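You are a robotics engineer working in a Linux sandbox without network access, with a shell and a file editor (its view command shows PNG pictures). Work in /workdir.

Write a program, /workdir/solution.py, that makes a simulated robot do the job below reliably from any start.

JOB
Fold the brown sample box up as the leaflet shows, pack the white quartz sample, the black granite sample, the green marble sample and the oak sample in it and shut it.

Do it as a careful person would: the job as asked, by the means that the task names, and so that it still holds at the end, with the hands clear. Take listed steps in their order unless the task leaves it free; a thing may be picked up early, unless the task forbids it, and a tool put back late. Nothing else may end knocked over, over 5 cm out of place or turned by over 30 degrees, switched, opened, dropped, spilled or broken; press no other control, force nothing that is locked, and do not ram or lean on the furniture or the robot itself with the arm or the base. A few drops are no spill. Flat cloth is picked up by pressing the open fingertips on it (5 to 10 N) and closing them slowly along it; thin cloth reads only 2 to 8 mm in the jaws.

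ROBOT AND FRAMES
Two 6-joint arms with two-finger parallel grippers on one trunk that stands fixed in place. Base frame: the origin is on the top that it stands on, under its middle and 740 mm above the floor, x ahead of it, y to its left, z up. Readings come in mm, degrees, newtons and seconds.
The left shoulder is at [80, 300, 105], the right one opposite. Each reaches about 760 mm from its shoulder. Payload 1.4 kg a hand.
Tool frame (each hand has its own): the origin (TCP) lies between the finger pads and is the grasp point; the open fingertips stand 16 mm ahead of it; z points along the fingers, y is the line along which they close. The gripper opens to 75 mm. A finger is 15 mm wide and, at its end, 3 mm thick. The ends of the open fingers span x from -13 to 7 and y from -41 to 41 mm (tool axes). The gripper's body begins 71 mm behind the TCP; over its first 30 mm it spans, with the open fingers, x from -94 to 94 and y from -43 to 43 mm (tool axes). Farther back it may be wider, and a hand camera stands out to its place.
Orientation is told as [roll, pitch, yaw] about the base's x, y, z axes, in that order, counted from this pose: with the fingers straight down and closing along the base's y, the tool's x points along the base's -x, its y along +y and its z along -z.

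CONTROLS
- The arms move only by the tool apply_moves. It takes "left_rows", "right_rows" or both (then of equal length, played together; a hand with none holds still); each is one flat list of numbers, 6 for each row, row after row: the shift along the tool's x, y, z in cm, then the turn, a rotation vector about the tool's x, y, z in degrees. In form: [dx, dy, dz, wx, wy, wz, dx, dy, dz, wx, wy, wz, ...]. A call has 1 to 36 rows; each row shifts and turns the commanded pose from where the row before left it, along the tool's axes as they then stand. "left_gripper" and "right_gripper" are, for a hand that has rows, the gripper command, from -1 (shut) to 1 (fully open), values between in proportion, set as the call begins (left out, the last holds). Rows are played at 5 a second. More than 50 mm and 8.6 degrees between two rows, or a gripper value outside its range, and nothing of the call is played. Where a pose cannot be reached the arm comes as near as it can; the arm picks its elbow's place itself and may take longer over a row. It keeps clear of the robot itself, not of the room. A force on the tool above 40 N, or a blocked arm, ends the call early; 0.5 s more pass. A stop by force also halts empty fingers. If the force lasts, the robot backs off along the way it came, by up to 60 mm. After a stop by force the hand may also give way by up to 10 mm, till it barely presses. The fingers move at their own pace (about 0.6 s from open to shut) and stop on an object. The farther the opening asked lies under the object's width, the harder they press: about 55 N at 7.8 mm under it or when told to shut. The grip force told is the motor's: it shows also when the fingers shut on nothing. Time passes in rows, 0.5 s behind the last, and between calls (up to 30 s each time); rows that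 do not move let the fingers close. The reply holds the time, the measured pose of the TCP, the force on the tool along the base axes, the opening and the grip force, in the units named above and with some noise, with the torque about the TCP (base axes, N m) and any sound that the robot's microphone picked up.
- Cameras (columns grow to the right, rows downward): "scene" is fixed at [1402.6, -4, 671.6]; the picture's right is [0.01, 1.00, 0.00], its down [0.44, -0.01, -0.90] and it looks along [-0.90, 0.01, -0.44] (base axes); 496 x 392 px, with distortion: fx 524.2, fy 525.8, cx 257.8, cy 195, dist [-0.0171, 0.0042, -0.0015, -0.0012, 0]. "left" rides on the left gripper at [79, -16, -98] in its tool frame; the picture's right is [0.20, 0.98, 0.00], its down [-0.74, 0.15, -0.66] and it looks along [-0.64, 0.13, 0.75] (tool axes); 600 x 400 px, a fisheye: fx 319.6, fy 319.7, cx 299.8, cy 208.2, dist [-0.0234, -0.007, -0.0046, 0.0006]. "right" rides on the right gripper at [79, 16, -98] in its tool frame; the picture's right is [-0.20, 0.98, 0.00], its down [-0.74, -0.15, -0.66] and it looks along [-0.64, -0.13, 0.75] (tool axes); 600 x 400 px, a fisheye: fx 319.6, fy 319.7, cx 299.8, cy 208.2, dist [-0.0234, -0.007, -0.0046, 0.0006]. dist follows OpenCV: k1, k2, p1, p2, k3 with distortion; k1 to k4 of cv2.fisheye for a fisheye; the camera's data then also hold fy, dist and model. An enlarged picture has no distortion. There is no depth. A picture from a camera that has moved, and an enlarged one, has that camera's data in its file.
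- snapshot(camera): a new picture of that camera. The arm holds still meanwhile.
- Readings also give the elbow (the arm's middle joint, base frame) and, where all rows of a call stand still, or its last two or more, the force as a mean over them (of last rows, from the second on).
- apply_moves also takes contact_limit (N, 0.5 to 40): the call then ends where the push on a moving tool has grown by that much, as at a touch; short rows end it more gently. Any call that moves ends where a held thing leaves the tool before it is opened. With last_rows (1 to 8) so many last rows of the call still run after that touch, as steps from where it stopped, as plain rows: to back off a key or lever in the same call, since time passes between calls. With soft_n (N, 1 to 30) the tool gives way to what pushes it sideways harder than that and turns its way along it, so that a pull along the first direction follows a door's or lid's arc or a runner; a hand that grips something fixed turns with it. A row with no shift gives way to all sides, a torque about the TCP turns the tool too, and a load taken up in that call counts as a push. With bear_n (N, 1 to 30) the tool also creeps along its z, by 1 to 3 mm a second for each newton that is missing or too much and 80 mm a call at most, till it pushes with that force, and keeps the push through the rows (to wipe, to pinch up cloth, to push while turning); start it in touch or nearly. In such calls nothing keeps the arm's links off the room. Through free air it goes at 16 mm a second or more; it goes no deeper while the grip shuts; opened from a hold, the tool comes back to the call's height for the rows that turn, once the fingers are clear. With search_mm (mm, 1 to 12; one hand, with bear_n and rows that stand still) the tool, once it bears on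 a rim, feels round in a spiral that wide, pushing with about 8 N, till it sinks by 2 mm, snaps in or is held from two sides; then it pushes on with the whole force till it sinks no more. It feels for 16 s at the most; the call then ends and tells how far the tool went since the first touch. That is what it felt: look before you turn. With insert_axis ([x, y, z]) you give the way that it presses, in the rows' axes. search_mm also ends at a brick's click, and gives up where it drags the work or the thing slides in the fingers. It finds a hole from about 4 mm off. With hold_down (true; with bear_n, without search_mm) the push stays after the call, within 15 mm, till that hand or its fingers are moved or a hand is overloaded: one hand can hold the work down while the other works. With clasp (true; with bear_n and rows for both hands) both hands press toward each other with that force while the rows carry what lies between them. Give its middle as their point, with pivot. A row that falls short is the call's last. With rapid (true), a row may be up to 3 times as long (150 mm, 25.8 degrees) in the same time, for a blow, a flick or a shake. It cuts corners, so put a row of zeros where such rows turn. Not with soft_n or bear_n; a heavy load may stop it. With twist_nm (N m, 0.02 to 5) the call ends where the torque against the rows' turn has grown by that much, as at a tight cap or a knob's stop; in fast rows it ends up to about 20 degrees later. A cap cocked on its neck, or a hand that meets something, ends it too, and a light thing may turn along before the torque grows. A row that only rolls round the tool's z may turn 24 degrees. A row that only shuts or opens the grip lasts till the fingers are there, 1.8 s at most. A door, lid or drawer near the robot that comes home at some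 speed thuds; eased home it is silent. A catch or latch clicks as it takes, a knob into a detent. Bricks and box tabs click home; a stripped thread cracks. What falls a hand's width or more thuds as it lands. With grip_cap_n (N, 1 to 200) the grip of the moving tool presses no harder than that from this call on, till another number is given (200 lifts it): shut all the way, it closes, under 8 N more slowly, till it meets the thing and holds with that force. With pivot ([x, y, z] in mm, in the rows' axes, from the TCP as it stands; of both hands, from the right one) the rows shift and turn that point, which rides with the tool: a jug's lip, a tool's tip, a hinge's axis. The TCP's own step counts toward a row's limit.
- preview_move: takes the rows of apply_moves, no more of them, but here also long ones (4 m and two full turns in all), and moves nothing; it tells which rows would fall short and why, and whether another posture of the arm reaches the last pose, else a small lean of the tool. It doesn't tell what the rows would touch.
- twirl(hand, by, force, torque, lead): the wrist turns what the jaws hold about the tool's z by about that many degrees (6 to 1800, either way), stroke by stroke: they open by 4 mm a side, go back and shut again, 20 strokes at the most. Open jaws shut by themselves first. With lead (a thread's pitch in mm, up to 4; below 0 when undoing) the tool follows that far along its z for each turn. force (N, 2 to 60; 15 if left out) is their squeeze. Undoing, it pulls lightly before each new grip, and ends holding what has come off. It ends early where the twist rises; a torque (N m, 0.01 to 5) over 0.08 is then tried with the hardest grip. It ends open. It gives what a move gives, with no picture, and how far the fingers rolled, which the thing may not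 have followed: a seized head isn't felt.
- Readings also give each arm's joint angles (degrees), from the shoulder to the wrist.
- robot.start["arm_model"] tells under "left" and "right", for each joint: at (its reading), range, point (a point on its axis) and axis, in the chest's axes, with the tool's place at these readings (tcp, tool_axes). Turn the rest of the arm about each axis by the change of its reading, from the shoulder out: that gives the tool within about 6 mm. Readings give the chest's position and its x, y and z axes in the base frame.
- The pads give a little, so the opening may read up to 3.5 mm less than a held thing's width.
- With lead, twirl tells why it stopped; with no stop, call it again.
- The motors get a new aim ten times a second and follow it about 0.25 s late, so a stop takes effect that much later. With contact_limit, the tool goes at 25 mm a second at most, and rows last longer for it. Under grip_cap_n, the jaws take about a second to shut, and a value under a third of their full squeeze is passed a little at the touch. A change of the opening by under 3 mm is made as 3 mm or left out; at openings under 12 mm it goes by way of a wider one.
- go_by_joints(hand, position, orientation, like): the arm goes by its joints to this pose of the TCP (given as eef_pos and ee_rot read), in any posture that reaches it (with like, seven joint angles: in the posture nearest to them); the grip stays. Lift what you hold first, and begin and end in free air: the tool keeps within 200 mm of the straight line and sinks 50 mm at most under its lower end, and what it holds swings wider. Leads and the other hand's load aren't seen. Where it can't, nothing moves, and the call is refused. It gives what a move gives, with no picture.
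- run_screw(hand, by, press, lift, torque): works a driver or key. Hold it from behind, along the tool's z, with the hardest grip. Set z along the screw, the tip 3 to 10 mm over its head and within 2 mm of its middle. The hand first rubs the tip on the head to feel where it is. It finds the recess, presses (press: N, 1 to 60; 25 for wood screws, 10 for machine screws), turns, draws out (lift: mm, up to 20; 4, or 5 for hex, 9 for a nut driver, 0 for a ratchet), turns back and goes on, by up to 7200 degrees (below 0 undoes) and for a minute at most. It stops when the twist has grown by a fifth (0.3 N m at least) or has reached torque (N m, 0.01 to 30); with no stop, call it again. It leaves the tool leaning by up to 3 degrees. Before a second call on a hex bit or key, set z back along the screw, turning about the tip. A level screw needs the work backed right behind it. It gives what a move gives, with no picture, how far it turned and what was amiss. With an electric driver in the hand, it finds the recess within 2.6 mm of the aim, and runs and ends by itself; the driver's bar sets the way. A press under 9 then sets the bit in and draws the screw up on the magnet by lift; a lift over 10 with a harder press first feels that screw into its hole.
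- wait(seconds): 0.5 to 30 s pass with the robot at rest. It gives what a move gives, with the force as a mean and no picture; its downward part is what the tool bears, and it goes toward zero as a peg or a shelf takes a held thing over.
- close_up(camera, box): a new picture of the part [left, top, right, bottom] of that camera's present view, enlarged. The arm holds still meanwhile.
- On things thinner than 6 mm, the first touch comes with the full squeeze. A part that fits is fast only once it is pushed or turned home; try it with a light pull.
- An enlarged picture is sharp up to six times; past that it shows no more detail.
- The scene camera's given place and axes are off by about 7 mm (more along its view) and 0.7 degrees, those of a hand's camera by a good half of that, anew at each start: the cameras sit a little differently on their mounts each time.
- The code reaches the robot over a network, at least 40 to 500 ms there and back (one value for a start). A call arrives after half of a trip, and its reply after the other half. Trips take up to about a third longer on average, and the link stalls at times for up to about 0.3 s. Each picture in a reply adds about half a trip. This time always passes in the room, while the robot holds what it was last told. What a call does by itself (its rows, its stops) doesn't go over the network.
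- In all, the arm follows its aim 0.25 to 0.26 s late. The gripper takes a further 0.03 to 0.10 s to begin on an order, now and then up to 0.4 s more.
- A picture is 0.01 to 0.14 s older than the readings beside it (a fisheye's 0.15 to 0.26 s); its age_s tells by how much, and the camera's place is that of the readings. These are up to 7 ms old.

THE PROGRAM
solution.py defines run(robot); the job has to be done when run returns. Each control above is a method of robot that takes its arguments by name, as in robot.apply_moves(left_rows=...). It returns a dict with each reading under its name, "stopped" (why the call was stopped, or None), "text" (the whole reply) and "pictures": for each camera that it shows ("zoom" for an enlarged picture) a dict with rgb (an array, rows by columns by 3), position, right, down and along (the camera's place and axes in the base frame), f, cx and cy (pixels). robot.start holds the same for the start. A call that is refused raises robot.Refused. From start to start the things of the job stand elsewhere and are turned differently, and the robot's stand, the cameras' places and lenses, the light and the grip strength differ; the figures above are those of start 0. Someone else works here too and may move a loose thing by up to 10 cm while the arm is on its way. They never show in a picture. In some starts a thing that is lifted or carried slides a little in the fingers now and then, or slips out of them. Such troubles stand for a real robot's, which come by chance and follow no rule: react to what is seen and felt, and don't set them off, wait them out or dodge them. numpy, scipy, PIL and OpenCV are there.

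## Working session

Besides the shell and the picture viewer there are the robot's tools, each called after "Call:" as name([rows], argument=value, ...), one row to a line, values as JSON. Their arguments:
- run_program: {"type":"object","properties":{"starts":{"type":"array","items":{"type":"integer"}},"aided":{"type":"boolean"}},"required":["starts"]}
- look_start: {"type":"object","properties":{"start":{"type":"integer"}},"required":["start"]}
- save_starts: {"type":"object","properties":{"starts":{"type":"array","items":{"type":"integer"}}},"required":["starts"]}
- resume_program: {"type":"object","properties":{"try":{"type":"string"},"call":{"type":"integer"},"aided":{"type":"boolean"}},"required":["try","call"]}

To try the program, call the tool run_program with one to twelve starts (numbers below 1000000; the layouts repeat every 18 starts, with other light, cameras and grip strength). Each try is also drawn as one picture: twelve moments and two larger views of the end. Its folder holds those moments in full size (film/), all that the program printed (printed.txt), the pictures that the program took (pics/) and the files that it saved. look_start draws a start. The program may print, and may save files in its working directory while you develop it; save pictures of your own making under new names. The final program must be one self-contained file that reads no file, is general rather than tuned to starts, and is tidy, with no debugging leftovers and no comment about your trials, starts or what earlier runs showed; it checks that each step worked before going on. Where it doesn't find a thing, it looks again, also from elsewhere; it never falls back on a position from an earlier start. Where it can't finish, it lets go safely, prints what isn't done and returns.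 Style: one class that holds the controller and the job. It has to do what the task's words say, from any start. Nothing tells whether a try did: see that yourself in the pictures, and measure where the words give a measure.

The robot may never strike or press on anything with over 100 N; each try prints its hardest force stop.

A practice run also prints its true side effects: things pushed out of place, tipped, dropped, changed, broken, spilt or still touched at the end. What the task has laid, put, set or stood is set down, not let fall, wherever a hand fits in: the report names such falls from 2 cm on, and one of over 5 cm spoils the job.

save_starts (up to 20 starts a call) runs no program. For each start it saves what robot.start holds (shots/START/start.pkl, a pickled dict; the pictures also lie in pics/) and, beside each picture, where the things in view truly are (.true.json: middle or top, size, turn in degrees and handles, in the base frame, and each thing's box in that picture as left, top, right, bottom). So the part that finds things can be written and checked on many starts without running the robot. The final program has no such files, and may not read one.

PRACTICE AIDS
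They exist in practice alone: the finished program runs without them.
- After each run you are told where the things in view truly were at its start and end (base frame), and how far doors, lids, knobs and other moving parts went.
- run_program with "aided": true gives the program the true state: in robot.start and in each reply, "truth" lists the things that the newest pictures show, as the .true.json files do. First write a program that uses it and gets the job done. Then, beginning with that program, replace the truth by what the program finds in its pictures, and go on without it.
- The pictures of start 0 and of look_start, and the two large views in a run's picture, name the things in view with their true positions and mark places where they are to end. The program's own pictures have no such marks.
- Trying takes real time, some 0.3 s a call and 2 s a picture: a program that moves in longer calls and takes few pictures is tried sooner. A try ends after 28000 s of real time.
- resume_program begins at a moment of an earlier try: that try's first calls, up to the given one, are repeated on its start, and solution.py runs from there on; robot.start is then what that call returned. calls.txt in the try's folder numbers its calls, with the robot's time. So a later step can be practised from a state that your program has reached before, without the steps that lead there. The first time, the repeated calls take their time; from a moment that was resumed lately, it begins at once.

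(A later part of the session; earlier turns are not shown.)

```bash
cd /workdir && cat src/f_plan.py
```

```text
    # -------------------------------------------------------------------------------- finding room

    def in_room(self, aim):
        return carried(aim, *frame_of(self.place))

    def in_box(self, aim):
        axes, origin = frame_of(self.place)
        return carried(aim, axes.T, -origin @ axes)

    def gap_to_things(self, middles):
        """An arm's least gap to the robot and to what stands on the table, but for the box."""
        tips = middles[..., FIRST_FINGER:FIRST_FINGER + 2, :]
        gaps = [gap_to_robot(middles), gap_to_table(middles), np.where(tips[..., 2] < 16, looked_up(self.to_void, tips), 999).min(-1)]
        for field, height in ((self.to_thing, LOW_THINGS), (self.to_tall, TALL_THINGS)):
            aside, above = looked_up(field, middles[..., 2:, :]), middles[..., 2:, 2] - height
            gaps.append((np.hypot(aside.clip(0), above.clip(0)) + np.maximum(aside, above).clip(max=0) - RADII[2:]).min(-1))
        return np.min(gaps, 0)

    def gap_to_all(self, middles):
        axes, origin = frame_of(self.place)
        return np.minimum(self.gap_to_things(middles), gap_to_box((middles[..., 2:, :] - origin) @ axes, RADII[2:], self.angles))

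    def gap_round_box(self, places, angles, creases=(), slid=True):
        """The box's least gap, at each of these places, to things and to the table's edge; and that to the robot's mounts
        of the card that stands up or hangs on these creases. Unless the box is slid there, only the latter card counts."""
        flat, points = card_points(angles)
        axes, origin = frame_of(places)
        placed = origin[:, None] + points @ np.swapaxes(axes, 1, 2)
        moving, borne = np.array([hangs_on(name, creases) for name in POINT_OWNERS]), length(flat[:, :2] - [0, 10]) < 120
        things = np.where(points[:, 2] < LOW_THINGS + 20, looked_up(self.to_thing, placed), looked_up(self.to_tall, placed))
        high = placed[:, moving | slid & (points[:, 2] > 5), None, :2]
        return np.min([things[:, moving | slid].min(1, initial=999), looked_up(self.to_void, placed[:, borne]).min(1),
                       (length(high - MOUNTS[:, :2]) - MOUNTS[:, 2]).min((1, 2), initial=999)], 0)

    def ways_to(self, hand, goal):
        """Joint paths [way, step, joint] from a hand's aim to a goal, what each costs, and the arm's balls."""
        first, last, rest = (joints_for(hand, aim) for aim in (self.aim[hand], goal, REST[hand]))
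        middle, swing = (first + last) / 2, np.arange(6) == 0
        paths, costs = [], []
        for via, rise in product((middle, np.where(swing, first, last), np.where(swing, last, first), rest), (0, 7, 15, 26, 40)):
            lift = np.array([0, -rise, 0, 0, 0, 0])
            corners = np.array([first, first + lift, via + lift, last + lift, last])
            covered = np.r_[0, np.cumsum(length(np.diff(corners, axis=0)) + 1e-3)]
            paths.append(np.stack([np.interp(np.linspace(0, covered[-1], 121), covered, joint) for joint in corners.T], 1))
            costs.append(covered[-1] / 50)
        paths = np.array(paths)
        middles = balls(hand, paths[:, ::4], max(self.jaws(hand), goal.jaws))
        before_foot = dot(middles[:, :, FIRST_HAND - 1] - FOOT[hand], toward(paths[:, ::4, 0]))
        gaps = np.minimum(self.gap_to_all(middles), before_foot - 20)
        tips = middles[:, :, FIRST_FINGER]
        wanted = np.min([gaps[:, end] + length(tips - tips[:, end]) / 5 for end in ([0], [-1])], 0).clip(max=22)
        return paths, np.array(costs) + (wanted - gaps).max(1).clip(0), middles

    def travel(self, goals):
        """Takes hands through free air to their aims, by the shortest of some ways that keep clear of everything.
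        Tells whether there was one."""
        options, goals = {}, {hand: goal for hand, goal in goals.items() if length(goal.tip - self.aim[hand].tip) > .1}
        if not goals:
            return True
        for hand in HANDS:
            if hand in goals:
                options[hand] = self.ways_to(hand, goals[hand])
            else:
                options[hand] = None, np.zeros(2), np.array(bulk(hand, self.aim[hand])[1:])[:, None]
        (_, left_costs, left), (_, right_costs, right) = options.values()
        gaps = np.array([gap_between_arms(way, right) for way in left])
        if len(goals) == 1:
            gaps[:] = gaps.min(int('left' in goals), keepdims=True)
        wanted = np.minimum(gaps[0, 0, [0, -1]].min() - 1, 15)
        costs = left_costs[:, None] + right_costs + 4 * (wanted - gaps.min(-1)).clip(0)
        if not costs.min() < 45:
            return False
        chosen = dict(zip(HANDS, np.unravel_index(costs.argmin(), costs.shape)))
        poses = {hand: forward(hand, options[hand][0][chosen[hand]]) for hand in goals}
        rows = np.max([np.maximum(length(np.diff(tips, axis=0)) / 42, length(turn_of(np.swapaxes(axes[1:], 1, 2) @ axes[:-1])) / 7)
                       for tips, axes in poses.values()], 0).cumsum()
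        picks = np.searchsorted(rows, np.linspace(0, rows[-1], 2 + int(rows[-1]))[1:-1]).tolist() + [119]
        self.move({hand: [Aim(tips[k + 1], axes[k + 1], goals[hand].jaws) for k in picks[:-1]] + [goals[hand]]
                   for hand, (tips, axes) in poses.items()}, mm=50, still=2)
        return True

    def go_to(self, goals):
        """Takes hands to their aims. One that has none, and does not hold the box, goes to its rest."""
        rests = {hand: REST[hand]._replace(jaws=self.aim[hand].jaws) for hand in HANDS if not self.holding or hand == self.worker}
        if not self.travel({**rests, **goals}):
            for hand in 2 * list(rests):
                self.travel({hand: rests[hand]})
            if not self.travel(goals):
                raise RuntimeError('there is no free way for the hands')

    def rehearse(self, step, angles):
        """The aims [style, aim] that a step's manoeuvre would go through, and the ways to hold the box for it."""
        present, self.angles, aims = self.angles, angles, {}
        for hand, styles in step.styles.items():
            ways = []
            for style in styles:
                self.rehearsal = []
                step.script(*style)
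                ways.append(stacked(self.rehearsal))
            aims[hand] = stacked(ways)
        self.angles, self.rehearsal = present, None
        return Plan(step, angles, aims, step.holds and step.holds(angles))

    def room_of(self, hand, ways, place):
        """The room that a hand has along each of these ways in the box's frame, and its balls as asked for."""
        ways = carried(ways, *frame_of(place))
        room = 3 * spare(joints_for(hand, ways)).min(-1)
        near = np.flatnonzero(room > -15)
        reach, standing, asked = bulk(hand, picked(ways, near))
        room[near] = np.min([3 * reach, self.gap_to_things(standing), gap_to_robot(asked, 10)], 0).min(-1, initial=AMPLE)
        return room, dict(zip(near, np.stack([standing, asked], 1)))

    def choose(self, plan, place):
        """The hand, the style and the hold that leave the most room for a step with the box at this place."""
        best = Choice(-15., None, None, None, None)
        for hand, aims in plan.aims.items():
            rooms, bulks = self.room_of(hand, aims, place)
            if plan.holds and rooms.max() > best.room:
                hardest = length(aims.push[0, :, :2]).argmax()
                holds = bearing(plan.holds, aims.push[0, hardest])
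                hold_rooms, hold_bulks = self.room_of(OTHER[hand], holds, place)
            for style in np.argsort(-rooms)[:3]:
                room, hold = rooms[style], None
                if plan.holds and room > best.room:
                    twists = abs(np.cross(aims.tip[style, hardest] - holds.tip[:, -1], aims.push[style, hardest])[:, 2])
                    in_line = np.where(twists < twists.min() + 225, hold_rooms, -99)
                    good = np.flatnonzero(in_line > max(best.room, min(room, in_line.max()) - 20))
                    if not len(good):
                        continue
                    held = np.array([hold_bulks[index][:, -1:] for index in good])
                    close = np.argsort(length(bulks[style][1, :, FIRST_HAND] - held[:, 1, 0, FIRST_HAND].mean(0)))[:12:2]
                    gaps = np.minimum(gap_between_arms(bulks[style][:, close], held).min((1, 2)), hold_rooms[good])
                    pick = np.argmax(gaps.clip(max=ENOUGH + 6) + gaps / 10 - twists[good] / 25)
                    hold = good[pick]
                    room = min(room, gaps[pick], gap_between_arms(bulks[style][:, None], hold_bulks[hold][:, -1:]).min())
                if room > best.room:
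                    best = Choice(room, hand, plan.step.styles[hand][style], picked(aims, style), plan.holds and picked(plan.holds, hold))
        return best

    def room_for(self, plan, place):
        return min(self.choose(plan, place).room, self.gap_round_box(place[None], plan.angles, plan.step.result, slid=False)[0])

    def reach_at(self, places, plan, moments=6):
        """A quick upper bound of the room that a step has at each of these places."""
        axes, origin = frame_of(places[:, None])
        best = np.full(len(places), -99.)
        for hand, aims in plan.aims.items():
            for style in range(len(aims.tip)):
                rooms = np.full(len(places), AMPLE)
                for moment in np.linspace(0, aims.tip.shape[1] - 1, moments).astype(int):
                    left = rooms > best.clip(0)
                    aim = carried(picked(aims, (style, moment)), axes[left, 0], origin[left, 0])
                    rooms[left] = np.minimum(rooms[left], 3 * spare(joints_for(hand, aim)))
                best = np.maximum(best, np.where(rooms > 0, rooms, -99))
        return best

    def handles(self):
        """The walls by which the box can be taken."""
        return [90 - 90 * sign for sign, name in NAME.items() if self.angles[f'{name} side'] > 55] + [FRONT] * self.locked

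    def moving_plan(self, way):
        if self.handles():
            script, styles = self.carry, [(wall, along, lean) for wall, along in product(self.handles(), (1, -1))
                                          for lean in ((0, 20, 35, 50) if wall == FRONT else (0, 12, 25))
                                          if clear_of_box(on_wall(wall, along, lean, 32), self.angles, LID_PANELS) > 5]
        else:
            script, styles = self.drag, list(product((0, 170), range(0, 360, 45), (90, -90)))
        return self.rehearse(Step('move the box', partial(script, way), dict.fromkeys(HANDS, styles), None, {}), self.angles)

    def grip_rooms(self, places, wanted, here):
        """The room [grip, x, y, yaw] that each grip for moving the box has at the wanted places."""
        plan, rooms = self.moving_plan(np.array([self.place, self.place])), []
        for hand, aims in plan.aims.items():
            for index, style in enumerate(plan.step.styles[hand]):
                room = np.full(wanted.shape, np.nan)
                room = self.known_rooms.setdefault((hand, style), room) if self.handles() else room
                room[here] = np.nan
                new = wanted & np.isnan(room)
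                ways = carried(picked(aims, (index, [0, 1, aims.tip.shape[1] // 2])), *frame_of(places[new][:, None]))
                room[new] = self.room_of(hand, ways._replace(jaws=ways.jaws + 0 * ways.tip[..., 0]), ZERO)[0]
                rooms.append(np.where(wanted, room, -99))
                room[here] = np.nan
        return np.array(rooms)

    def routes(self):
        """The places that the box can be slid to, what the way to each costs, and a function that tells that way as far
        as its first grip lasts. Flat card cannot be turned."""
        places = PLACES.copy() if self.handles() else PLACES[:, :, :1] * [1, 1, 0] + self.place[2] * UP
        here = np.unravel_index(apart(places, self.place).argmin(), places.shape[:3])
        places[here], listed = self.place, places.reshape(-1, 3)
        gaps = self.gap_round_box(listed, self.angles).reshape(places.shape[:3])
        gaps[here] = ENOUGH
        rooms = np.minimum(self.grip_rooms(places, gaps > -12, here), gaps + 9)
        usable = rooms > -3
        usable[(slice(None), *here)] = rooms[(slice(None), *here)] > -15
        spots = np.r_[np.arange(len(listed)), np.flatnonzero(usable) % len(listed)]
        nodes, tolls = np.full(usable.shape, -1), 1 + ((ENOUGH - rooms[usable]).clip(0) / 4) ** 2
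        nodes[usable] = held = np.arange(len(listed), len(spots))
        edges = [(spots[held], held, REGRIP + tolls), (held, spots[held], tolls)]
        for stride in product((-1, 0, 1), repeat=3):
            beside = np.roll(nodes, stride, (1, 2, 3))[usable]
            far = apart(listed[spots[beside]], listed[spots[held]]) / 20
            near = (beside >= 0) & (far > 0) & (far < 5) & (places.shape[2] > 1 or not stride[2])
            edges.append((held[near], beside[near], (far * tolls)[near]))
        starts, ends, weights = map(np.concatenate, zip(*edges))
        start = np.ravel_multi_index(here, gaps.shape)
        costs, before = csgraph.dijkstra(csr_matrix((weights, (starts, ends)), (len(spots),) * 2), indices=start, return_predecessors=True)
        reached = np.flatnonzero(np.isfinite(costs[:len(listed)]))

        def first_leg(goal):
            node, leg = reached[apart(listed[reached], goal).argmin()], []
            while node != start:
                leg, node = [listed[spots[node]]] + leg if node >= len(listed) else [], before[node]
            return np.array(leg or [self.place, goal])

        return listed[reached], costs[reached], first_leg

    def find_place(self, plans, places, costs):
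        """The place that serves the first of these steps and as many of those after it as can be, and its merit."""
        bounds, shortlists = AMPLE, []
        for plan in plans:
            bounds = np.minimum(bounds, self.gap_round_box(places, plan.angles, plan.step.result))
            places, costs, bounds = places[bounds > 0], costs[bounds > 0], bounds[bounds > 0]
            bounds = np.minimum(bounds, self.reach_at(places, plan))
            places, costs, bounds = places[bounds > 0], costs[bounds > 0], bounds[bounds > 0]
            if not len(places):
                break
            shortlists.append((places, bounds, 2 * len(shortlists) - costs / (10 if self.handles() else 3)))
        best, found = -99, None
        for count, (places, bounds, merits) in reversed(list(enumerate(shortlists, 1))):
            order, hopes = list(plans[:count]), bounds.clip(max=ENOUGH + 4) + merits
            for _ in range(150 if count > 1 else 400):
                hopes[bounds.clip(max=ENOUGH) + merits < best + .5] = -99
                index = hopes.argmax()
                if hopes[index] <= -99:
                    break
                room, least = min(bounds[index], ENOUGH), max(best - merits[index], LEAST)
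                for turn, plan in enumerate(order):
                    room = min(room, self.choose(plan, places[index]).room)
                    if room <= least:
                        order.insert(0, order.pop(turn))
                        break
                else:
                    best, found = room + merits[index], places[index]
                hopes -= (ENOUGH - room) / 2 * np.exp(-(apart(places, places[index]) / 50) ** 2)
                hopes[index] = -99
        return found, best
```

```bash
cd /workdir && cat src/h_job.py; cat dev/mk.sh; cat dev/z.py; cat dev/e44.py
```

```text
    # -------------------------------------------------------------------------------- the steps

    def front_steps(self, angles):
        """Like the other lists of steps, this gives them in groups. Within a group their order is free."""
        flips, on_floor = either_hand((1, -1)), partial(presses, [(0, 25)], 12)
        beside = {sign: partial(presses, [(-25 * sign, 0)], 12) for sign in NAME}
        yield [Step(f'fold the {name} side up', partial(self.fold_side, sign), either_hand((1, -1), (0, -45, 45)),
                    partial(presses, [(-25 * sign, y) for y in (0, -40, 40)], 12), {f'{name} side': (78, 69)})
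               for sign, name in NAME.items() if max(angles[f'{name} {which} ear'] for which in END.values()) < 25]
        yield [Step(f'fold the {name} {which} ear in', partial(self.fold_ear, sign, end), either_hand(),
                    partial(presses, [(-35 * sign, -20 * end)] + [(0, 200)] * (end > 0), 12),
                    {f'{name} {which} ear': (88, 72) if end < 0 else (93, 84)})
               for (sign, name), (end, which) in product(NAME.items(), END.items())]
        if angles['front wall'] < 22:
            yield [Step('crease the wall top', self.crease_top, flips, on_floor, {'wall top': (62, 35)})]
            yield [Step('fold the front wall up', self.raise_front, flips, partial(presses, [(0, 5)], 12),
                        {'front wall': (45, 22), 'wall top': (50, 0), 'left side': (79, 0), 'right side': (79, 0)})]
        yield [Step(words, partial(self.nudge_side, sign), flips, beside[sign], {f'{name} side': (79, 75)}) for sign, name in NAME.items()
               if self.tries[words := f'set the {name} side upright'] <= self.tries['lock the front wall']]
        yield [Step('lock the front wall', self.lock_front, flips, on_floor, {name: (angle, 999) for name, angle in LOCKED.items()})]

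    def lid_steps(self, angles):
        on_floor = partial(presses, [(0, -40), (0, -5)], 12)
        wings = [Step(f'bend the {name} wing', partial(self.roll_wing, sign), either_hand((0, 15, 30)), on_floor,
                      {f'{name} lid wing': (70, 55), 'back wall': (38, 0)}) for sign, name in NAME.items()]
        flap = Step('bend the flap', self.roll_flap, either_hand((1, -1), (0, 20)), on_floor, {'lid flap': (58, 40), 'back wall': (22, -9)})
        if not all(is_done(step, angles) for step in wings + [flap]):
            yield [Step('fold the back wall up', self.raise_back, either_hand((1, -1), (20, 35, 50)), None, {'back wall': (38, 25)})]
        yield wings
        yield [flap]
        yield [Step(f'set the {name} wing', partial(self.press_wing, sign), either_hand((0, 90, 180, 270), (0, 15, 25)),
                    lambda angles, sign=sign: presses([(-40 * sign, 112)], 12, {**angles, **LAID_OUT}),
                    {f'{name} lid wing': (98, 88), 'back wall': (15, -9)}, held=LAID_OUT) for sign, name in NAME.items()]

    def grip_on(self, name, hand, lean):
        """The best grip on a sample with this hand, for putting it down at this lean, and the room that it has."""
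        x, y, yaw = self.samples[name]
        turns = list(product((0, 12), yaw + np.arange(0, 360, 90)))
        grips = [Aim(np.array([x, y, TRAY_FLOOR + GRIP_HEIGHT]), tool(turn, lean + more, turn + 180), 62.) for more, turn in turns]
        rooms = self.room_of(hand, stacked([stacked([raised(grip, 40), raised(grip, 70)]) for grip in grips]), ZERO)[0]
        reach, middles, _ = bulk(hand, stacked(grips))
        others = np.array([(*place[:2], TRAY_FLOOR) for other, place in self.sample_places().items() if other != name] + [999 * UP])
        gaps = np.minimum(gap_between(middles, RADII, others, np.full(len(others), 26)), clear_of_box(self.in_box(stacked(grips)), self.angles))
        rooms = np.min([rooms, 3 * reach, gap_to_robot(middles), 2 * gaps + 5], 0)
        best = np.argmax(rooms.clip(max=ENOUGH) + rooms / 10 - np.array(turns)[:, 0] / 2)
        return rooms[best], grips[best]

    def packing_steps(self, angles):
        for name in [name for name in SLOTS if name not in self.packed]:
            styles, rooms = {}, {(hand, lean): self.grip_on(name, hand, lean)[0] for hand, lean in product(HANDS, PICK_LEANS)}
            for (hand, lean), room in rooms.items():
                if room > np.clip(max(rooms.values()) - 5, -15, LEAST):
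                    for heading in (0, 90, 180, 270):
                        if clear_of_box(Aim(np.array([*SLOTS[name], CARD + GRIP_HEIGHT]), tool(heading, lean, heading + 180), 54.), angles) > 1:
                            styles.setdefault(hand, []).append((heading, lean))
            if not styles:
                raise RuntimeError(f'no hand reaches the {name} sample')
            yield [Step(f'pack the {name} sample', partial(self.put_in, SLOTS[name]), styles, None, {}, name)]

    def shutting_steps(self, angles):
        on_front = presses([(0, 3.5 - HALF)], 8, {**angles, 'back wall': 90, 'lid': 48}, WALL + 2)
        yield [Step('fold the lid up', self.fold_lid, either_hand((0, 180)), lambda _: on_front, {'back wall': (42, 25), 'lid': (18, 8)})]
        styles = [(heading, to, 90 + to) for heading in range(0, 360, 45) for to in (-60, -90, -120)]
        ajar = {**angles, **AJAR, 'lid flap': 100}
        step = Step('shut the lid', self.shut_lid, {'left': styles}, lid_lifts,
                    {'back wall': (90, 80), 'lid': (88, 80), 'lid flap': (90, None)}, held=AJAR)
        gaps = clear_of_box(self.rehearse(step, ajar).aims['left'], ajar)[:, 3]
        yield [step._replace(styles=dict.fromkeys(HANDS, [style for style, gap in zip(styles, gaps) if gap > 0]))]
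        yield [Step('press the lid home', self.press_lid, either_hand((1, -1)), None, {'lid': (90, 88)})]

    def groups_left(self, angles):
        """The groups of steps still to do, each with the angles that those before it will leave."""
        for groups in [self.front_steps] * (not self.locked) + [self.lid_steps, self.packing_steps, self.shutting_steps]:
            for group in groups(angles):
                if group := [step for step in group if step.sample or not is_done(step, angles)]:
                    yield group, angles
                    angles = reduce(after, group, angles)

    def plans_left(self, first):
        """The plans of the next few steps after this one."""
        steps = ((step, reduce(after, group[:index], angles)) for group, angles in self.groups_left(after(self.angles, first))
                 for index, step in enumerate(group) if step.words != first.words)
        return [self.rehearse(step, angles) for step, angles in islice(steps, 8)]

    # -------------------------------------------------------------------------------- the job

    def get_ready(self):
        """Draws the hands in, and finds the box, the samples and what else is on the table."""
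        self.lenses = self.lenses or {camera: self.shot_of(camera, picture) for camera, picture in self.reading['pictures'].items()}
        for hand in HANDS:
            self.resync(hand)
        self.move({hand: [drawn_in(hand, SIDE[hand] * azimuth_of(self.aim[hand].tip - FOOT[hand]))] for hand in HANDS})
        shots = [self.lenses[hand] for hand in HANDS] + self.survey()
        self.map_table(shots)
        self.find_box(shots)
        self.map_table(shots + self.find_samples(list(SLOTS), self.tray_middle()))

    def make_room(self, group):
        """Slides the box to where the hands can do one of these steps, unless they can where it is. Gives that step's plan."""
        plans, goal = [self.rehearse(step, self.angles) for step in group], None
        for _ in range(8):
            rooms = [self.room_for(plan, self.place) for plan in plans]
            room, plan = max(rooms), plans[np.argmax(rooms)]
            if room >= FAIR and (goal is None or not self.handles()) or room > 0 and goal is not None and apart(goal, self.place) < 25:
                return plan
            places, costs, first_leg = self.routes()
            if goal is None:
                chains = [[plan] + self.plans_left(plan.step) * bool(self.handles()) for plan in plans]
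                goal = max((self.find_place(chain, places, costs) for chain in chains), key=lambda found: found[1])[0]
                if room > 0 and (goal is None or max(self.room_for(plan, goal) for plan in plans) < room + 3):
                    return plan
                if goal is None:
                    raise RuntimeError('there is no room for it')
            self.carry_out(self.moving_plan(first_leg(goal)))
            self.inspect([])
        raise RuntimeError('the box does not get to its place')

    def box_has_stayed(self, *cameras):
        place = self.place
        self.track([self.snap(camera) for camera in cameras])
        return apart(self.place, place) < 15

    def fetch(self, name, hand, lean):
        """Picks a sample up, after a look at it from just above."""
        for _ in range(3):
            grip = self.grip_on(name, hand, lean)[1]
            self.go_to({hand: raised(grip, 70)})
            blocks = self.blocks_in(self.snap(hand), grip.tip, 24)
            if not blocks or blocks[0].merit < 5 or not looks_like(blocks[0].shares, name, self.packed):
                self.find_samples([name for name in SLOTS if name not in self.packed], grip.tip)
                raise RuntimeError(f'the {name} sample is not where it was')
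            self.samples[name] = blocks[0].place
            grip, hover = self.grip_on(name, hand, lean)[1], grip
            if length(grip.tip - hover.tip) < 10 and length(turn_of(grip.axes.T @ hover.axes)) < 20:
                break
        self.move({hand: [raised(grip, 30), raised(grip, 10), grip]}, mm=15)
        self.move({hand: [grip._replace(jaws=0.)]}, still=4)
        if not self.has_sample():
            raise RuntimeError(f'the {name} sample is not in the hand')
        self.carrying = name, grip
        self.move({hand: [raised(grip, 62)._replace(jaws=0.)]}, mm=20)

    def put_back(self):
        """After a mishap with a sample: sets it down where it came from, or finds it if it has slipped out."""
        name, grip = self.carrying
        if self.has_sample():
            self.go_to({self.worker: raised(grip, 62)._replace(jaws=0.)})
            self.set_down(self.in_box(grip))
        else:
            self.carrying = None
            self.find_samples([name], self.pose(self.worker)[0])

    def carry_out(self, plan):
        """Does a step with the hands that have the most room for it. They look before they touch the box."""
        choice = self.choose(plan, self.place)
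        if not choice.hand:
            raise RuntimeError(f'there is no room to {plan.step.words}')
        self.worker, self.level, helper = choice.hand, 0., OTHER[choice.hand]
        if plan.step.sample:
            self.fetch(plan.step.sample, self.worker, choice.style[1])
        if choice.hold:
            hold = [picked(choice.hold, index) for index in range(len(choice.hold.tip))]
            self.go_to({helper: self.in_room(hold[0])})
            if not self.box_has_stayed('scene', helper):
                raise RuntimeError('the box has been moved')
            self.move({helper: [self.in_room(aim) for aim in hold[1:]]}, mm=20)
            self.holding, self.angles = self.aim[helper], {**self.angles, **plan.step.held}
            self.doubt_angles(plan.step.held, 3)
        self.go_to({self.worker: self.in_room(picked(choice.aims, 0))})
        if not self.box_has_stayed(*['scene'] * (not self.holding), self.worker):
            raise RuntimeError('the box has been moved')
        plan.step.script(*choice.style)
        if plan.step.sample:
            self.packed.append(plan.step.sample)
            del self.samples[plan.step.sample]
        if self.holding:
            hold, self.holding = self.holding, None
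            self.move({helper: [raised(hold, 0), raised(hold, 80 - hold.tip[2])]})
        for hand in HANDS:
            self.resync(hand)

    def back_off(self):
        """After a mishap: eases the hands, frees them from the card and takes them up."""
        self.holding, self.squeeze = None, FULL_GRIP
        for hand in sorted(HANDS, key=lambda hand: hand != self.worker):
            aim = Aim(*self.pose(hand), self.aim[hand].jaws if self.carrying else max(self.aim[hand].jaws, 24))
            with suppress(RuntimeError):
                if aim.tip[2] < 150:
                    self.move({hand: [aim]}, still=2)
                    self.move({hand: [raised(drawn_back(aim, 25), 10), raised(drawn_back(aim, 40), max(20, 65 - aim.tip[2]))]}, mm=15)
            self.resync(hand)
        if self.carrying:
            self.put_back()

    def insist(self, look):
        """Gives a look several tries."""
        for _ in range(2):
            try:
                return look()
            except RuntimeError as trouble:
                print(f'Trying to look: {trouble}.')
                self.back_off()
        return look()

    def attempt(self, group):
        """Does one step of a group and measures what has come of it."""
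        step, creases = group[0], []
        try:
            plan = self.make_room(group)
            step = plan.step
            creases = [name for name, (_, least) in step.result.items() if least is not None]
            self.carry_out(plan)
            self.angles = after(self.angles, step)
        except RuntimeError as trouble:
            print(f'Trying to {step.words}: {trouble}.')
            self.back_off()
        self.tries[step.words] += 1
        self.insist(partial(self.inspect, [name for name in creases if not (self.locked and name in LOCKED)]))

    def run(self):
        words = 'find the box and the samples'
        try:
            self.insist(self.get_ready)
            while group := next(self.groups_left(self.angles), [None])[0]:
                words = max((step.words for step in group), key=self.tries.__getitem__)
                if self.tries[words] >= MOST_TRIES:
                    raise RuntimeError('it has not worked in several tries')
                self.attempt(group)
        except (RuntimeError, self.robot.Refused) as trouble:
            print(f'Not done: could not {words} or go on from there, since {trouble}.')
            with suppress(RuntimeError):
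                self.back_off()
        with suppress(RuntimeError):
            self.go_to({})


def run(robot):
    BoxPacker(robot).run()
#!/bin/bash
cd /workdir/dev; cat ../src/[a-x]_*.py "$@" > ../solution.py; python3 -m py_compile ../solution.py

# ---- development only
import pickle,zlib,base64,time,traceback,os
STATE=None; OVERRIDE=True; VERBOSE=True; STOP_AT=None; TRIES=2; MOVES=6; MOCK=False; FRESH=False; STAY=False; SET={}; STEPS=99
np.set_printoptions(precision=1,suppress=True,linewidth=220)
def AB(k): return ''.join(w[0] for w in k.split()).upper() if k not in('lid','lid flap') else k[-4:].strip()
def FM(v): return ','.join(f'{x:.0f}' for x in v)
class Z(BoxPacker):
    def __init__(s,robot):
        BoxPacker.__init__(s,robot); s.things={}; s.ncall=0; s.log=[]; s.tag='start'; s.fresh={}; s.resumed=False; s.shown={}
        if STATE:
            st=pickle.loads(zlib.decompress(base64.b64decode(STATE))); s.__dict__.update(st); s.resumed=True; s.ncall=NCALL; s.fresh={}
            s.aim={h:Aim(*a) for h,a in s.aim.items()}; s.lenses={k:Shot(*v) for k,v in s.lenses.items()}
            for k in ('to_thing','to_tall','to_void'): setattr(s,k,getattr(s,k).astype(float))
        s.truth(robot.start); s.cpu=time.process_time()
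    def say(s,*a): print(f"[{s.ncall} {s.reading['time_s']:.0f}s]",*a)
    def truth(s,r):
        t=r.get('truth')
        for x in (t['things'] if isinstance(t, dict) else t or []):
            k=x['name'].replace('brown sample box', '').strip() or 'box'; s.things[k]=x; s.fresh[k]=s.ncall
    def call(s,control,**k):
        r=BoxPacker.call(s,control,**k); s.ncall+=1; s.truth(r)
        if r.get('stopped'): s.say('STOPPED',r['stopped'])
        if 'short by' in r['text']: s.say([l for l in r['text'].split('\n') if 'short' in l])
        for l in r['text'].split('\n'):
            if l.startswith('heard'): s.say(l)
        if r.get('pictures'):
            s.log.append(dict(n=s.ncall,tag=s.tag,camera=k['camera'],reading={k:v for k,v in s.reading.items() if k not in('pictures','truth','text')},things=dict(s.things),fresh=dict(s.fresh),
                 state=s.state(),doubts=s.doubts.astype(np.float32),mount=dict(s.mount),samples=dict(s.samples),packed=list(s.packed)))
        return r
    def true_place(s):
        b=s.things.get('box'); return np.array([*b['centre'][:2],b['yaw']],float) if b else s.place
    def true_angles(s): return {k:s.things[k]['now'] if k in s.things else s.angles[k] for k in CREASES}
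    def follow(s,shots):
        if MOCK: return [Fit(50,.5,200,s.state(),None) for _ in shots]
        fits=BoxPacker.follow(s,shots); s.lastfits=' '.join(f'{q.camera[0]}{f.match:.2f}/{f.shown:.0f}' for q,f in zip(shots,fits)); return fits
    def compare(s,tag,creases=CREASES):
        if 'box' not in s.things: return s.say(tag,FM(s.place),getattr(s,'lastfits',''),*[f'{AB(k)} {s.angles[k]:.0f}' for k in creases if creases is not CREASES])
        if MOCK: return
        B,o=frame_of(s.place); e=shift_to(s.place,s.true_place()); T=s.true_angles(); bad=[k for k in CREASES if abs(T[k]-s.angles[k])>10]
        s.say(tag,'at',FM(s.true_place()),'err',FM(e),getattr(s,'lastfits',''),*[f"{AB(k)} {s.angles[k]:.0f}/{T[k]:.0f}" for k in CREASES if k in bad or creases is not CREASES and k in creases])
        if OVERRIDE and s.fresh.get('box',-9)>=s.ncall-3:
            if length(e*[1,1,2])>22: s.say('OVERRIDE place'); s.place=s.true_place(); s.doubt(PLACE,(4,4,2))
            if tag=='inspect':
                if [k for k in bad if k in creases]: s.say('OVERRIDE angles')
                s.angles={**s.angles,**{k:T[k] for k in bad}}
    def track(s,shots): BoxPacker.track(s,shots); s.compare('track')
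    def measure(s,creases,shots):
        if MOCK: return True
        r=BoxPacker.measure(s,creases,shots); s.say('measure',r,len(shots),s.lastfits,*[f'{AB(k)} {s.angles[k]:.0f}' for k in creases]); return r
    def inspect(s,creases):
        s.tag='after '+s.tag.replace('after ',''); BoxPacker.inspect(s,creases); s.compare('inspect',creases)
    def get_ready(s):
        if s.resumed and FRESH:
            s.sent={h:s.read(h) for h in HANDS}; s.aim={h:Aim(*s.pose(h),s.jaws(h)) for h in HANDS}
            for h in HANDS: s.resync(h)
            s.snap('scene'); s.place=s.true_place(); s.angles=s.true_angles(); s.doubt(PLACE,(5,5,2)); s.inspect([])
        if s.resumed: s.tries=Counter(); s.__dict__.update(SET); return
        BoxPacker.get_ready(s); s.compare('found'); s.say('mount',*s.mount.values(),'offs',*s.offset.values())
        s.say(*[f"{k} {FM(v)}"+(f" e{FM(v[:2]-s.things[k+' sample']['centre'][:2])}" if k+' sample' in s.things else '') for k,v in s.samples.items()])
    def find_place(s,plans,*a):
        t=time.process_time(); g=BoxPacker.find_place(s,plans,*a); s.say('goal',g[0] is not None and FM(g[0]),f'{g[1]:.0f} {time.process_time()-t:.0f}s'); return g
    def make_room(s,group):
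        if not STAY: return BoxPacker.make_room(s,group)
        return max((s.rehearse(step,s.angles) for step in group),key=lambda p:s.choose(p,s.place).room)
    def carry_out(s,plan):
        c=s.choose(plan,s.place); s.tag=plan.step.words; s.moves=getattr(s,'moves',0)+1
        if s.moves>MOVES: raise SystemExit
        s.say('DO',plan.step.words,FM(plan.step.script.args[0][-1]) if 'move' in s.tag else '',c.hand,c.style,f'room {c.room:.0f}',f'hold {FM(c.hold.tip[-1])} z{FM(100*c.hold.axes[-1][:,2])} up{FM(100*c.hold.axes[-1][2,:2])}' if c.hold else '')
        BoxPacker.carry_out(s,plan)
    def work(s,*a,**k):
        BoxPacker.work(s,*a,**k)
        if s.rehearsal is None and VERBOSE and not MOCK: s.rep()
    def rep(s):
        B,o=frame_of(s.place); h=s.worker; T=s.true_angles() if 'box' in s.things else {}
        ch={k:v for k,v in T.items() if abs(v-s.shown.get(k,0))>2}; s.shown.update(ch); e=shift_to(s.true_place(),s.place); e[:2]=(e*[1,1,0]@B)[:2]
        s.say('  ',f"{FM((s.pose(h)[0]-o)@B)} e{FM((s.pose(h)[0]-s.aim[h].tip)@B)} F{FM(s.felt(h)@B)} op{s.jaws(h):.0f}",f"H{FM(s.felt(OTHER[h])@B)}" if s.holding else '','|',*[f'{AB(k)}={v:.0f}' for k,v in ch.items()],'| box',FM(e))
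    def save(s):
        d={k:v for k,v in s.__dict__.items() if k not in('robot','reading','log','cpu','tries','known_rooms')}
        d['aim']={h:tuple(a) for h,a in s.aim.items()}; d['lenses']={k:tuple(v._replace(edges=None,soft=None,picture={a:b for a,b in v.picture.items() if a!='rgb'})) for k,v in s.lenses.items()}
        for k in ('to_thing','to_tall','to_void'): d[k]=d[k].round().astype(np.int16)
        d['holding']=None
        open(f'state_{s.ncall}.txt','w').write(base64.b64encode(zlib.compress(pickle.dumps(d))).decode()); pickle.dump(s.log,open('log.pkl','wb'))
    def attempt(s,group):
        s.save(); s.say('STEP',group[0].words,len(group),f'cpu {time.process_time()-s.cpu:.0f}')
        if STOP_AT and STOP_AT in group[0].words or sum(s.tries.values())>=STEPS: raise SystemExit
        s.moves=0
        if max(s.tries[q.words] for q in group)>=TRIES: raise SystemExit
        BoxPacker.attempt(s,group)
def run(robot):
    import sys; out=sys.stdout
    if not MOCK: sys.stdout=open('log.txt','w',buffering=1)
    d=Z(robot)
    try: d.run()
    except SystemExit: pass
    except Exception: traceback.print_exc(file=__import__('sys').stdout)
    d.save(); d.say('END',f'cpu {time.process_time()-d.cpu:.0f}')
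    sys.stdout=out; print('END',dict(d.tries) if len(str(d.tries))<90 else [(k,v) for k,v in d.tries.items() if v>1],d.tag)
def _play(s,poses):
    before={h:inverse(h,*s.read(h)) for h in poses}; sent={h:inverse(h,*s.sent[h]) for h in poses}
    try: BoxPacker.play(s,poses)
    except RuntimeError as t:
        m=re.search(r'row (\d+) \((\w+) hand\): the arm was blocked',str(t))
        if m and m[2] in poses:
            h,k=m[2],int(m[1]); now=inverse(h,*s.read(h)); s.say('BLOCK before',before[h],'err',sent[h]-before[h],'after',now-before[h],'force',s.reading[h+'_wrist_force'],'of',len(poses[h]))
            for i in range(max(0,k-3),min(k+1,len(poses[h]))): s.say('  row',i+1,inverse(h,*poses[h][i])-now,round(length(poses[h][i][0]-s.read(h)[0])))
        raise
Z.play=_play
TRIES=4; MOVES=9; OVERRIDE=False
```

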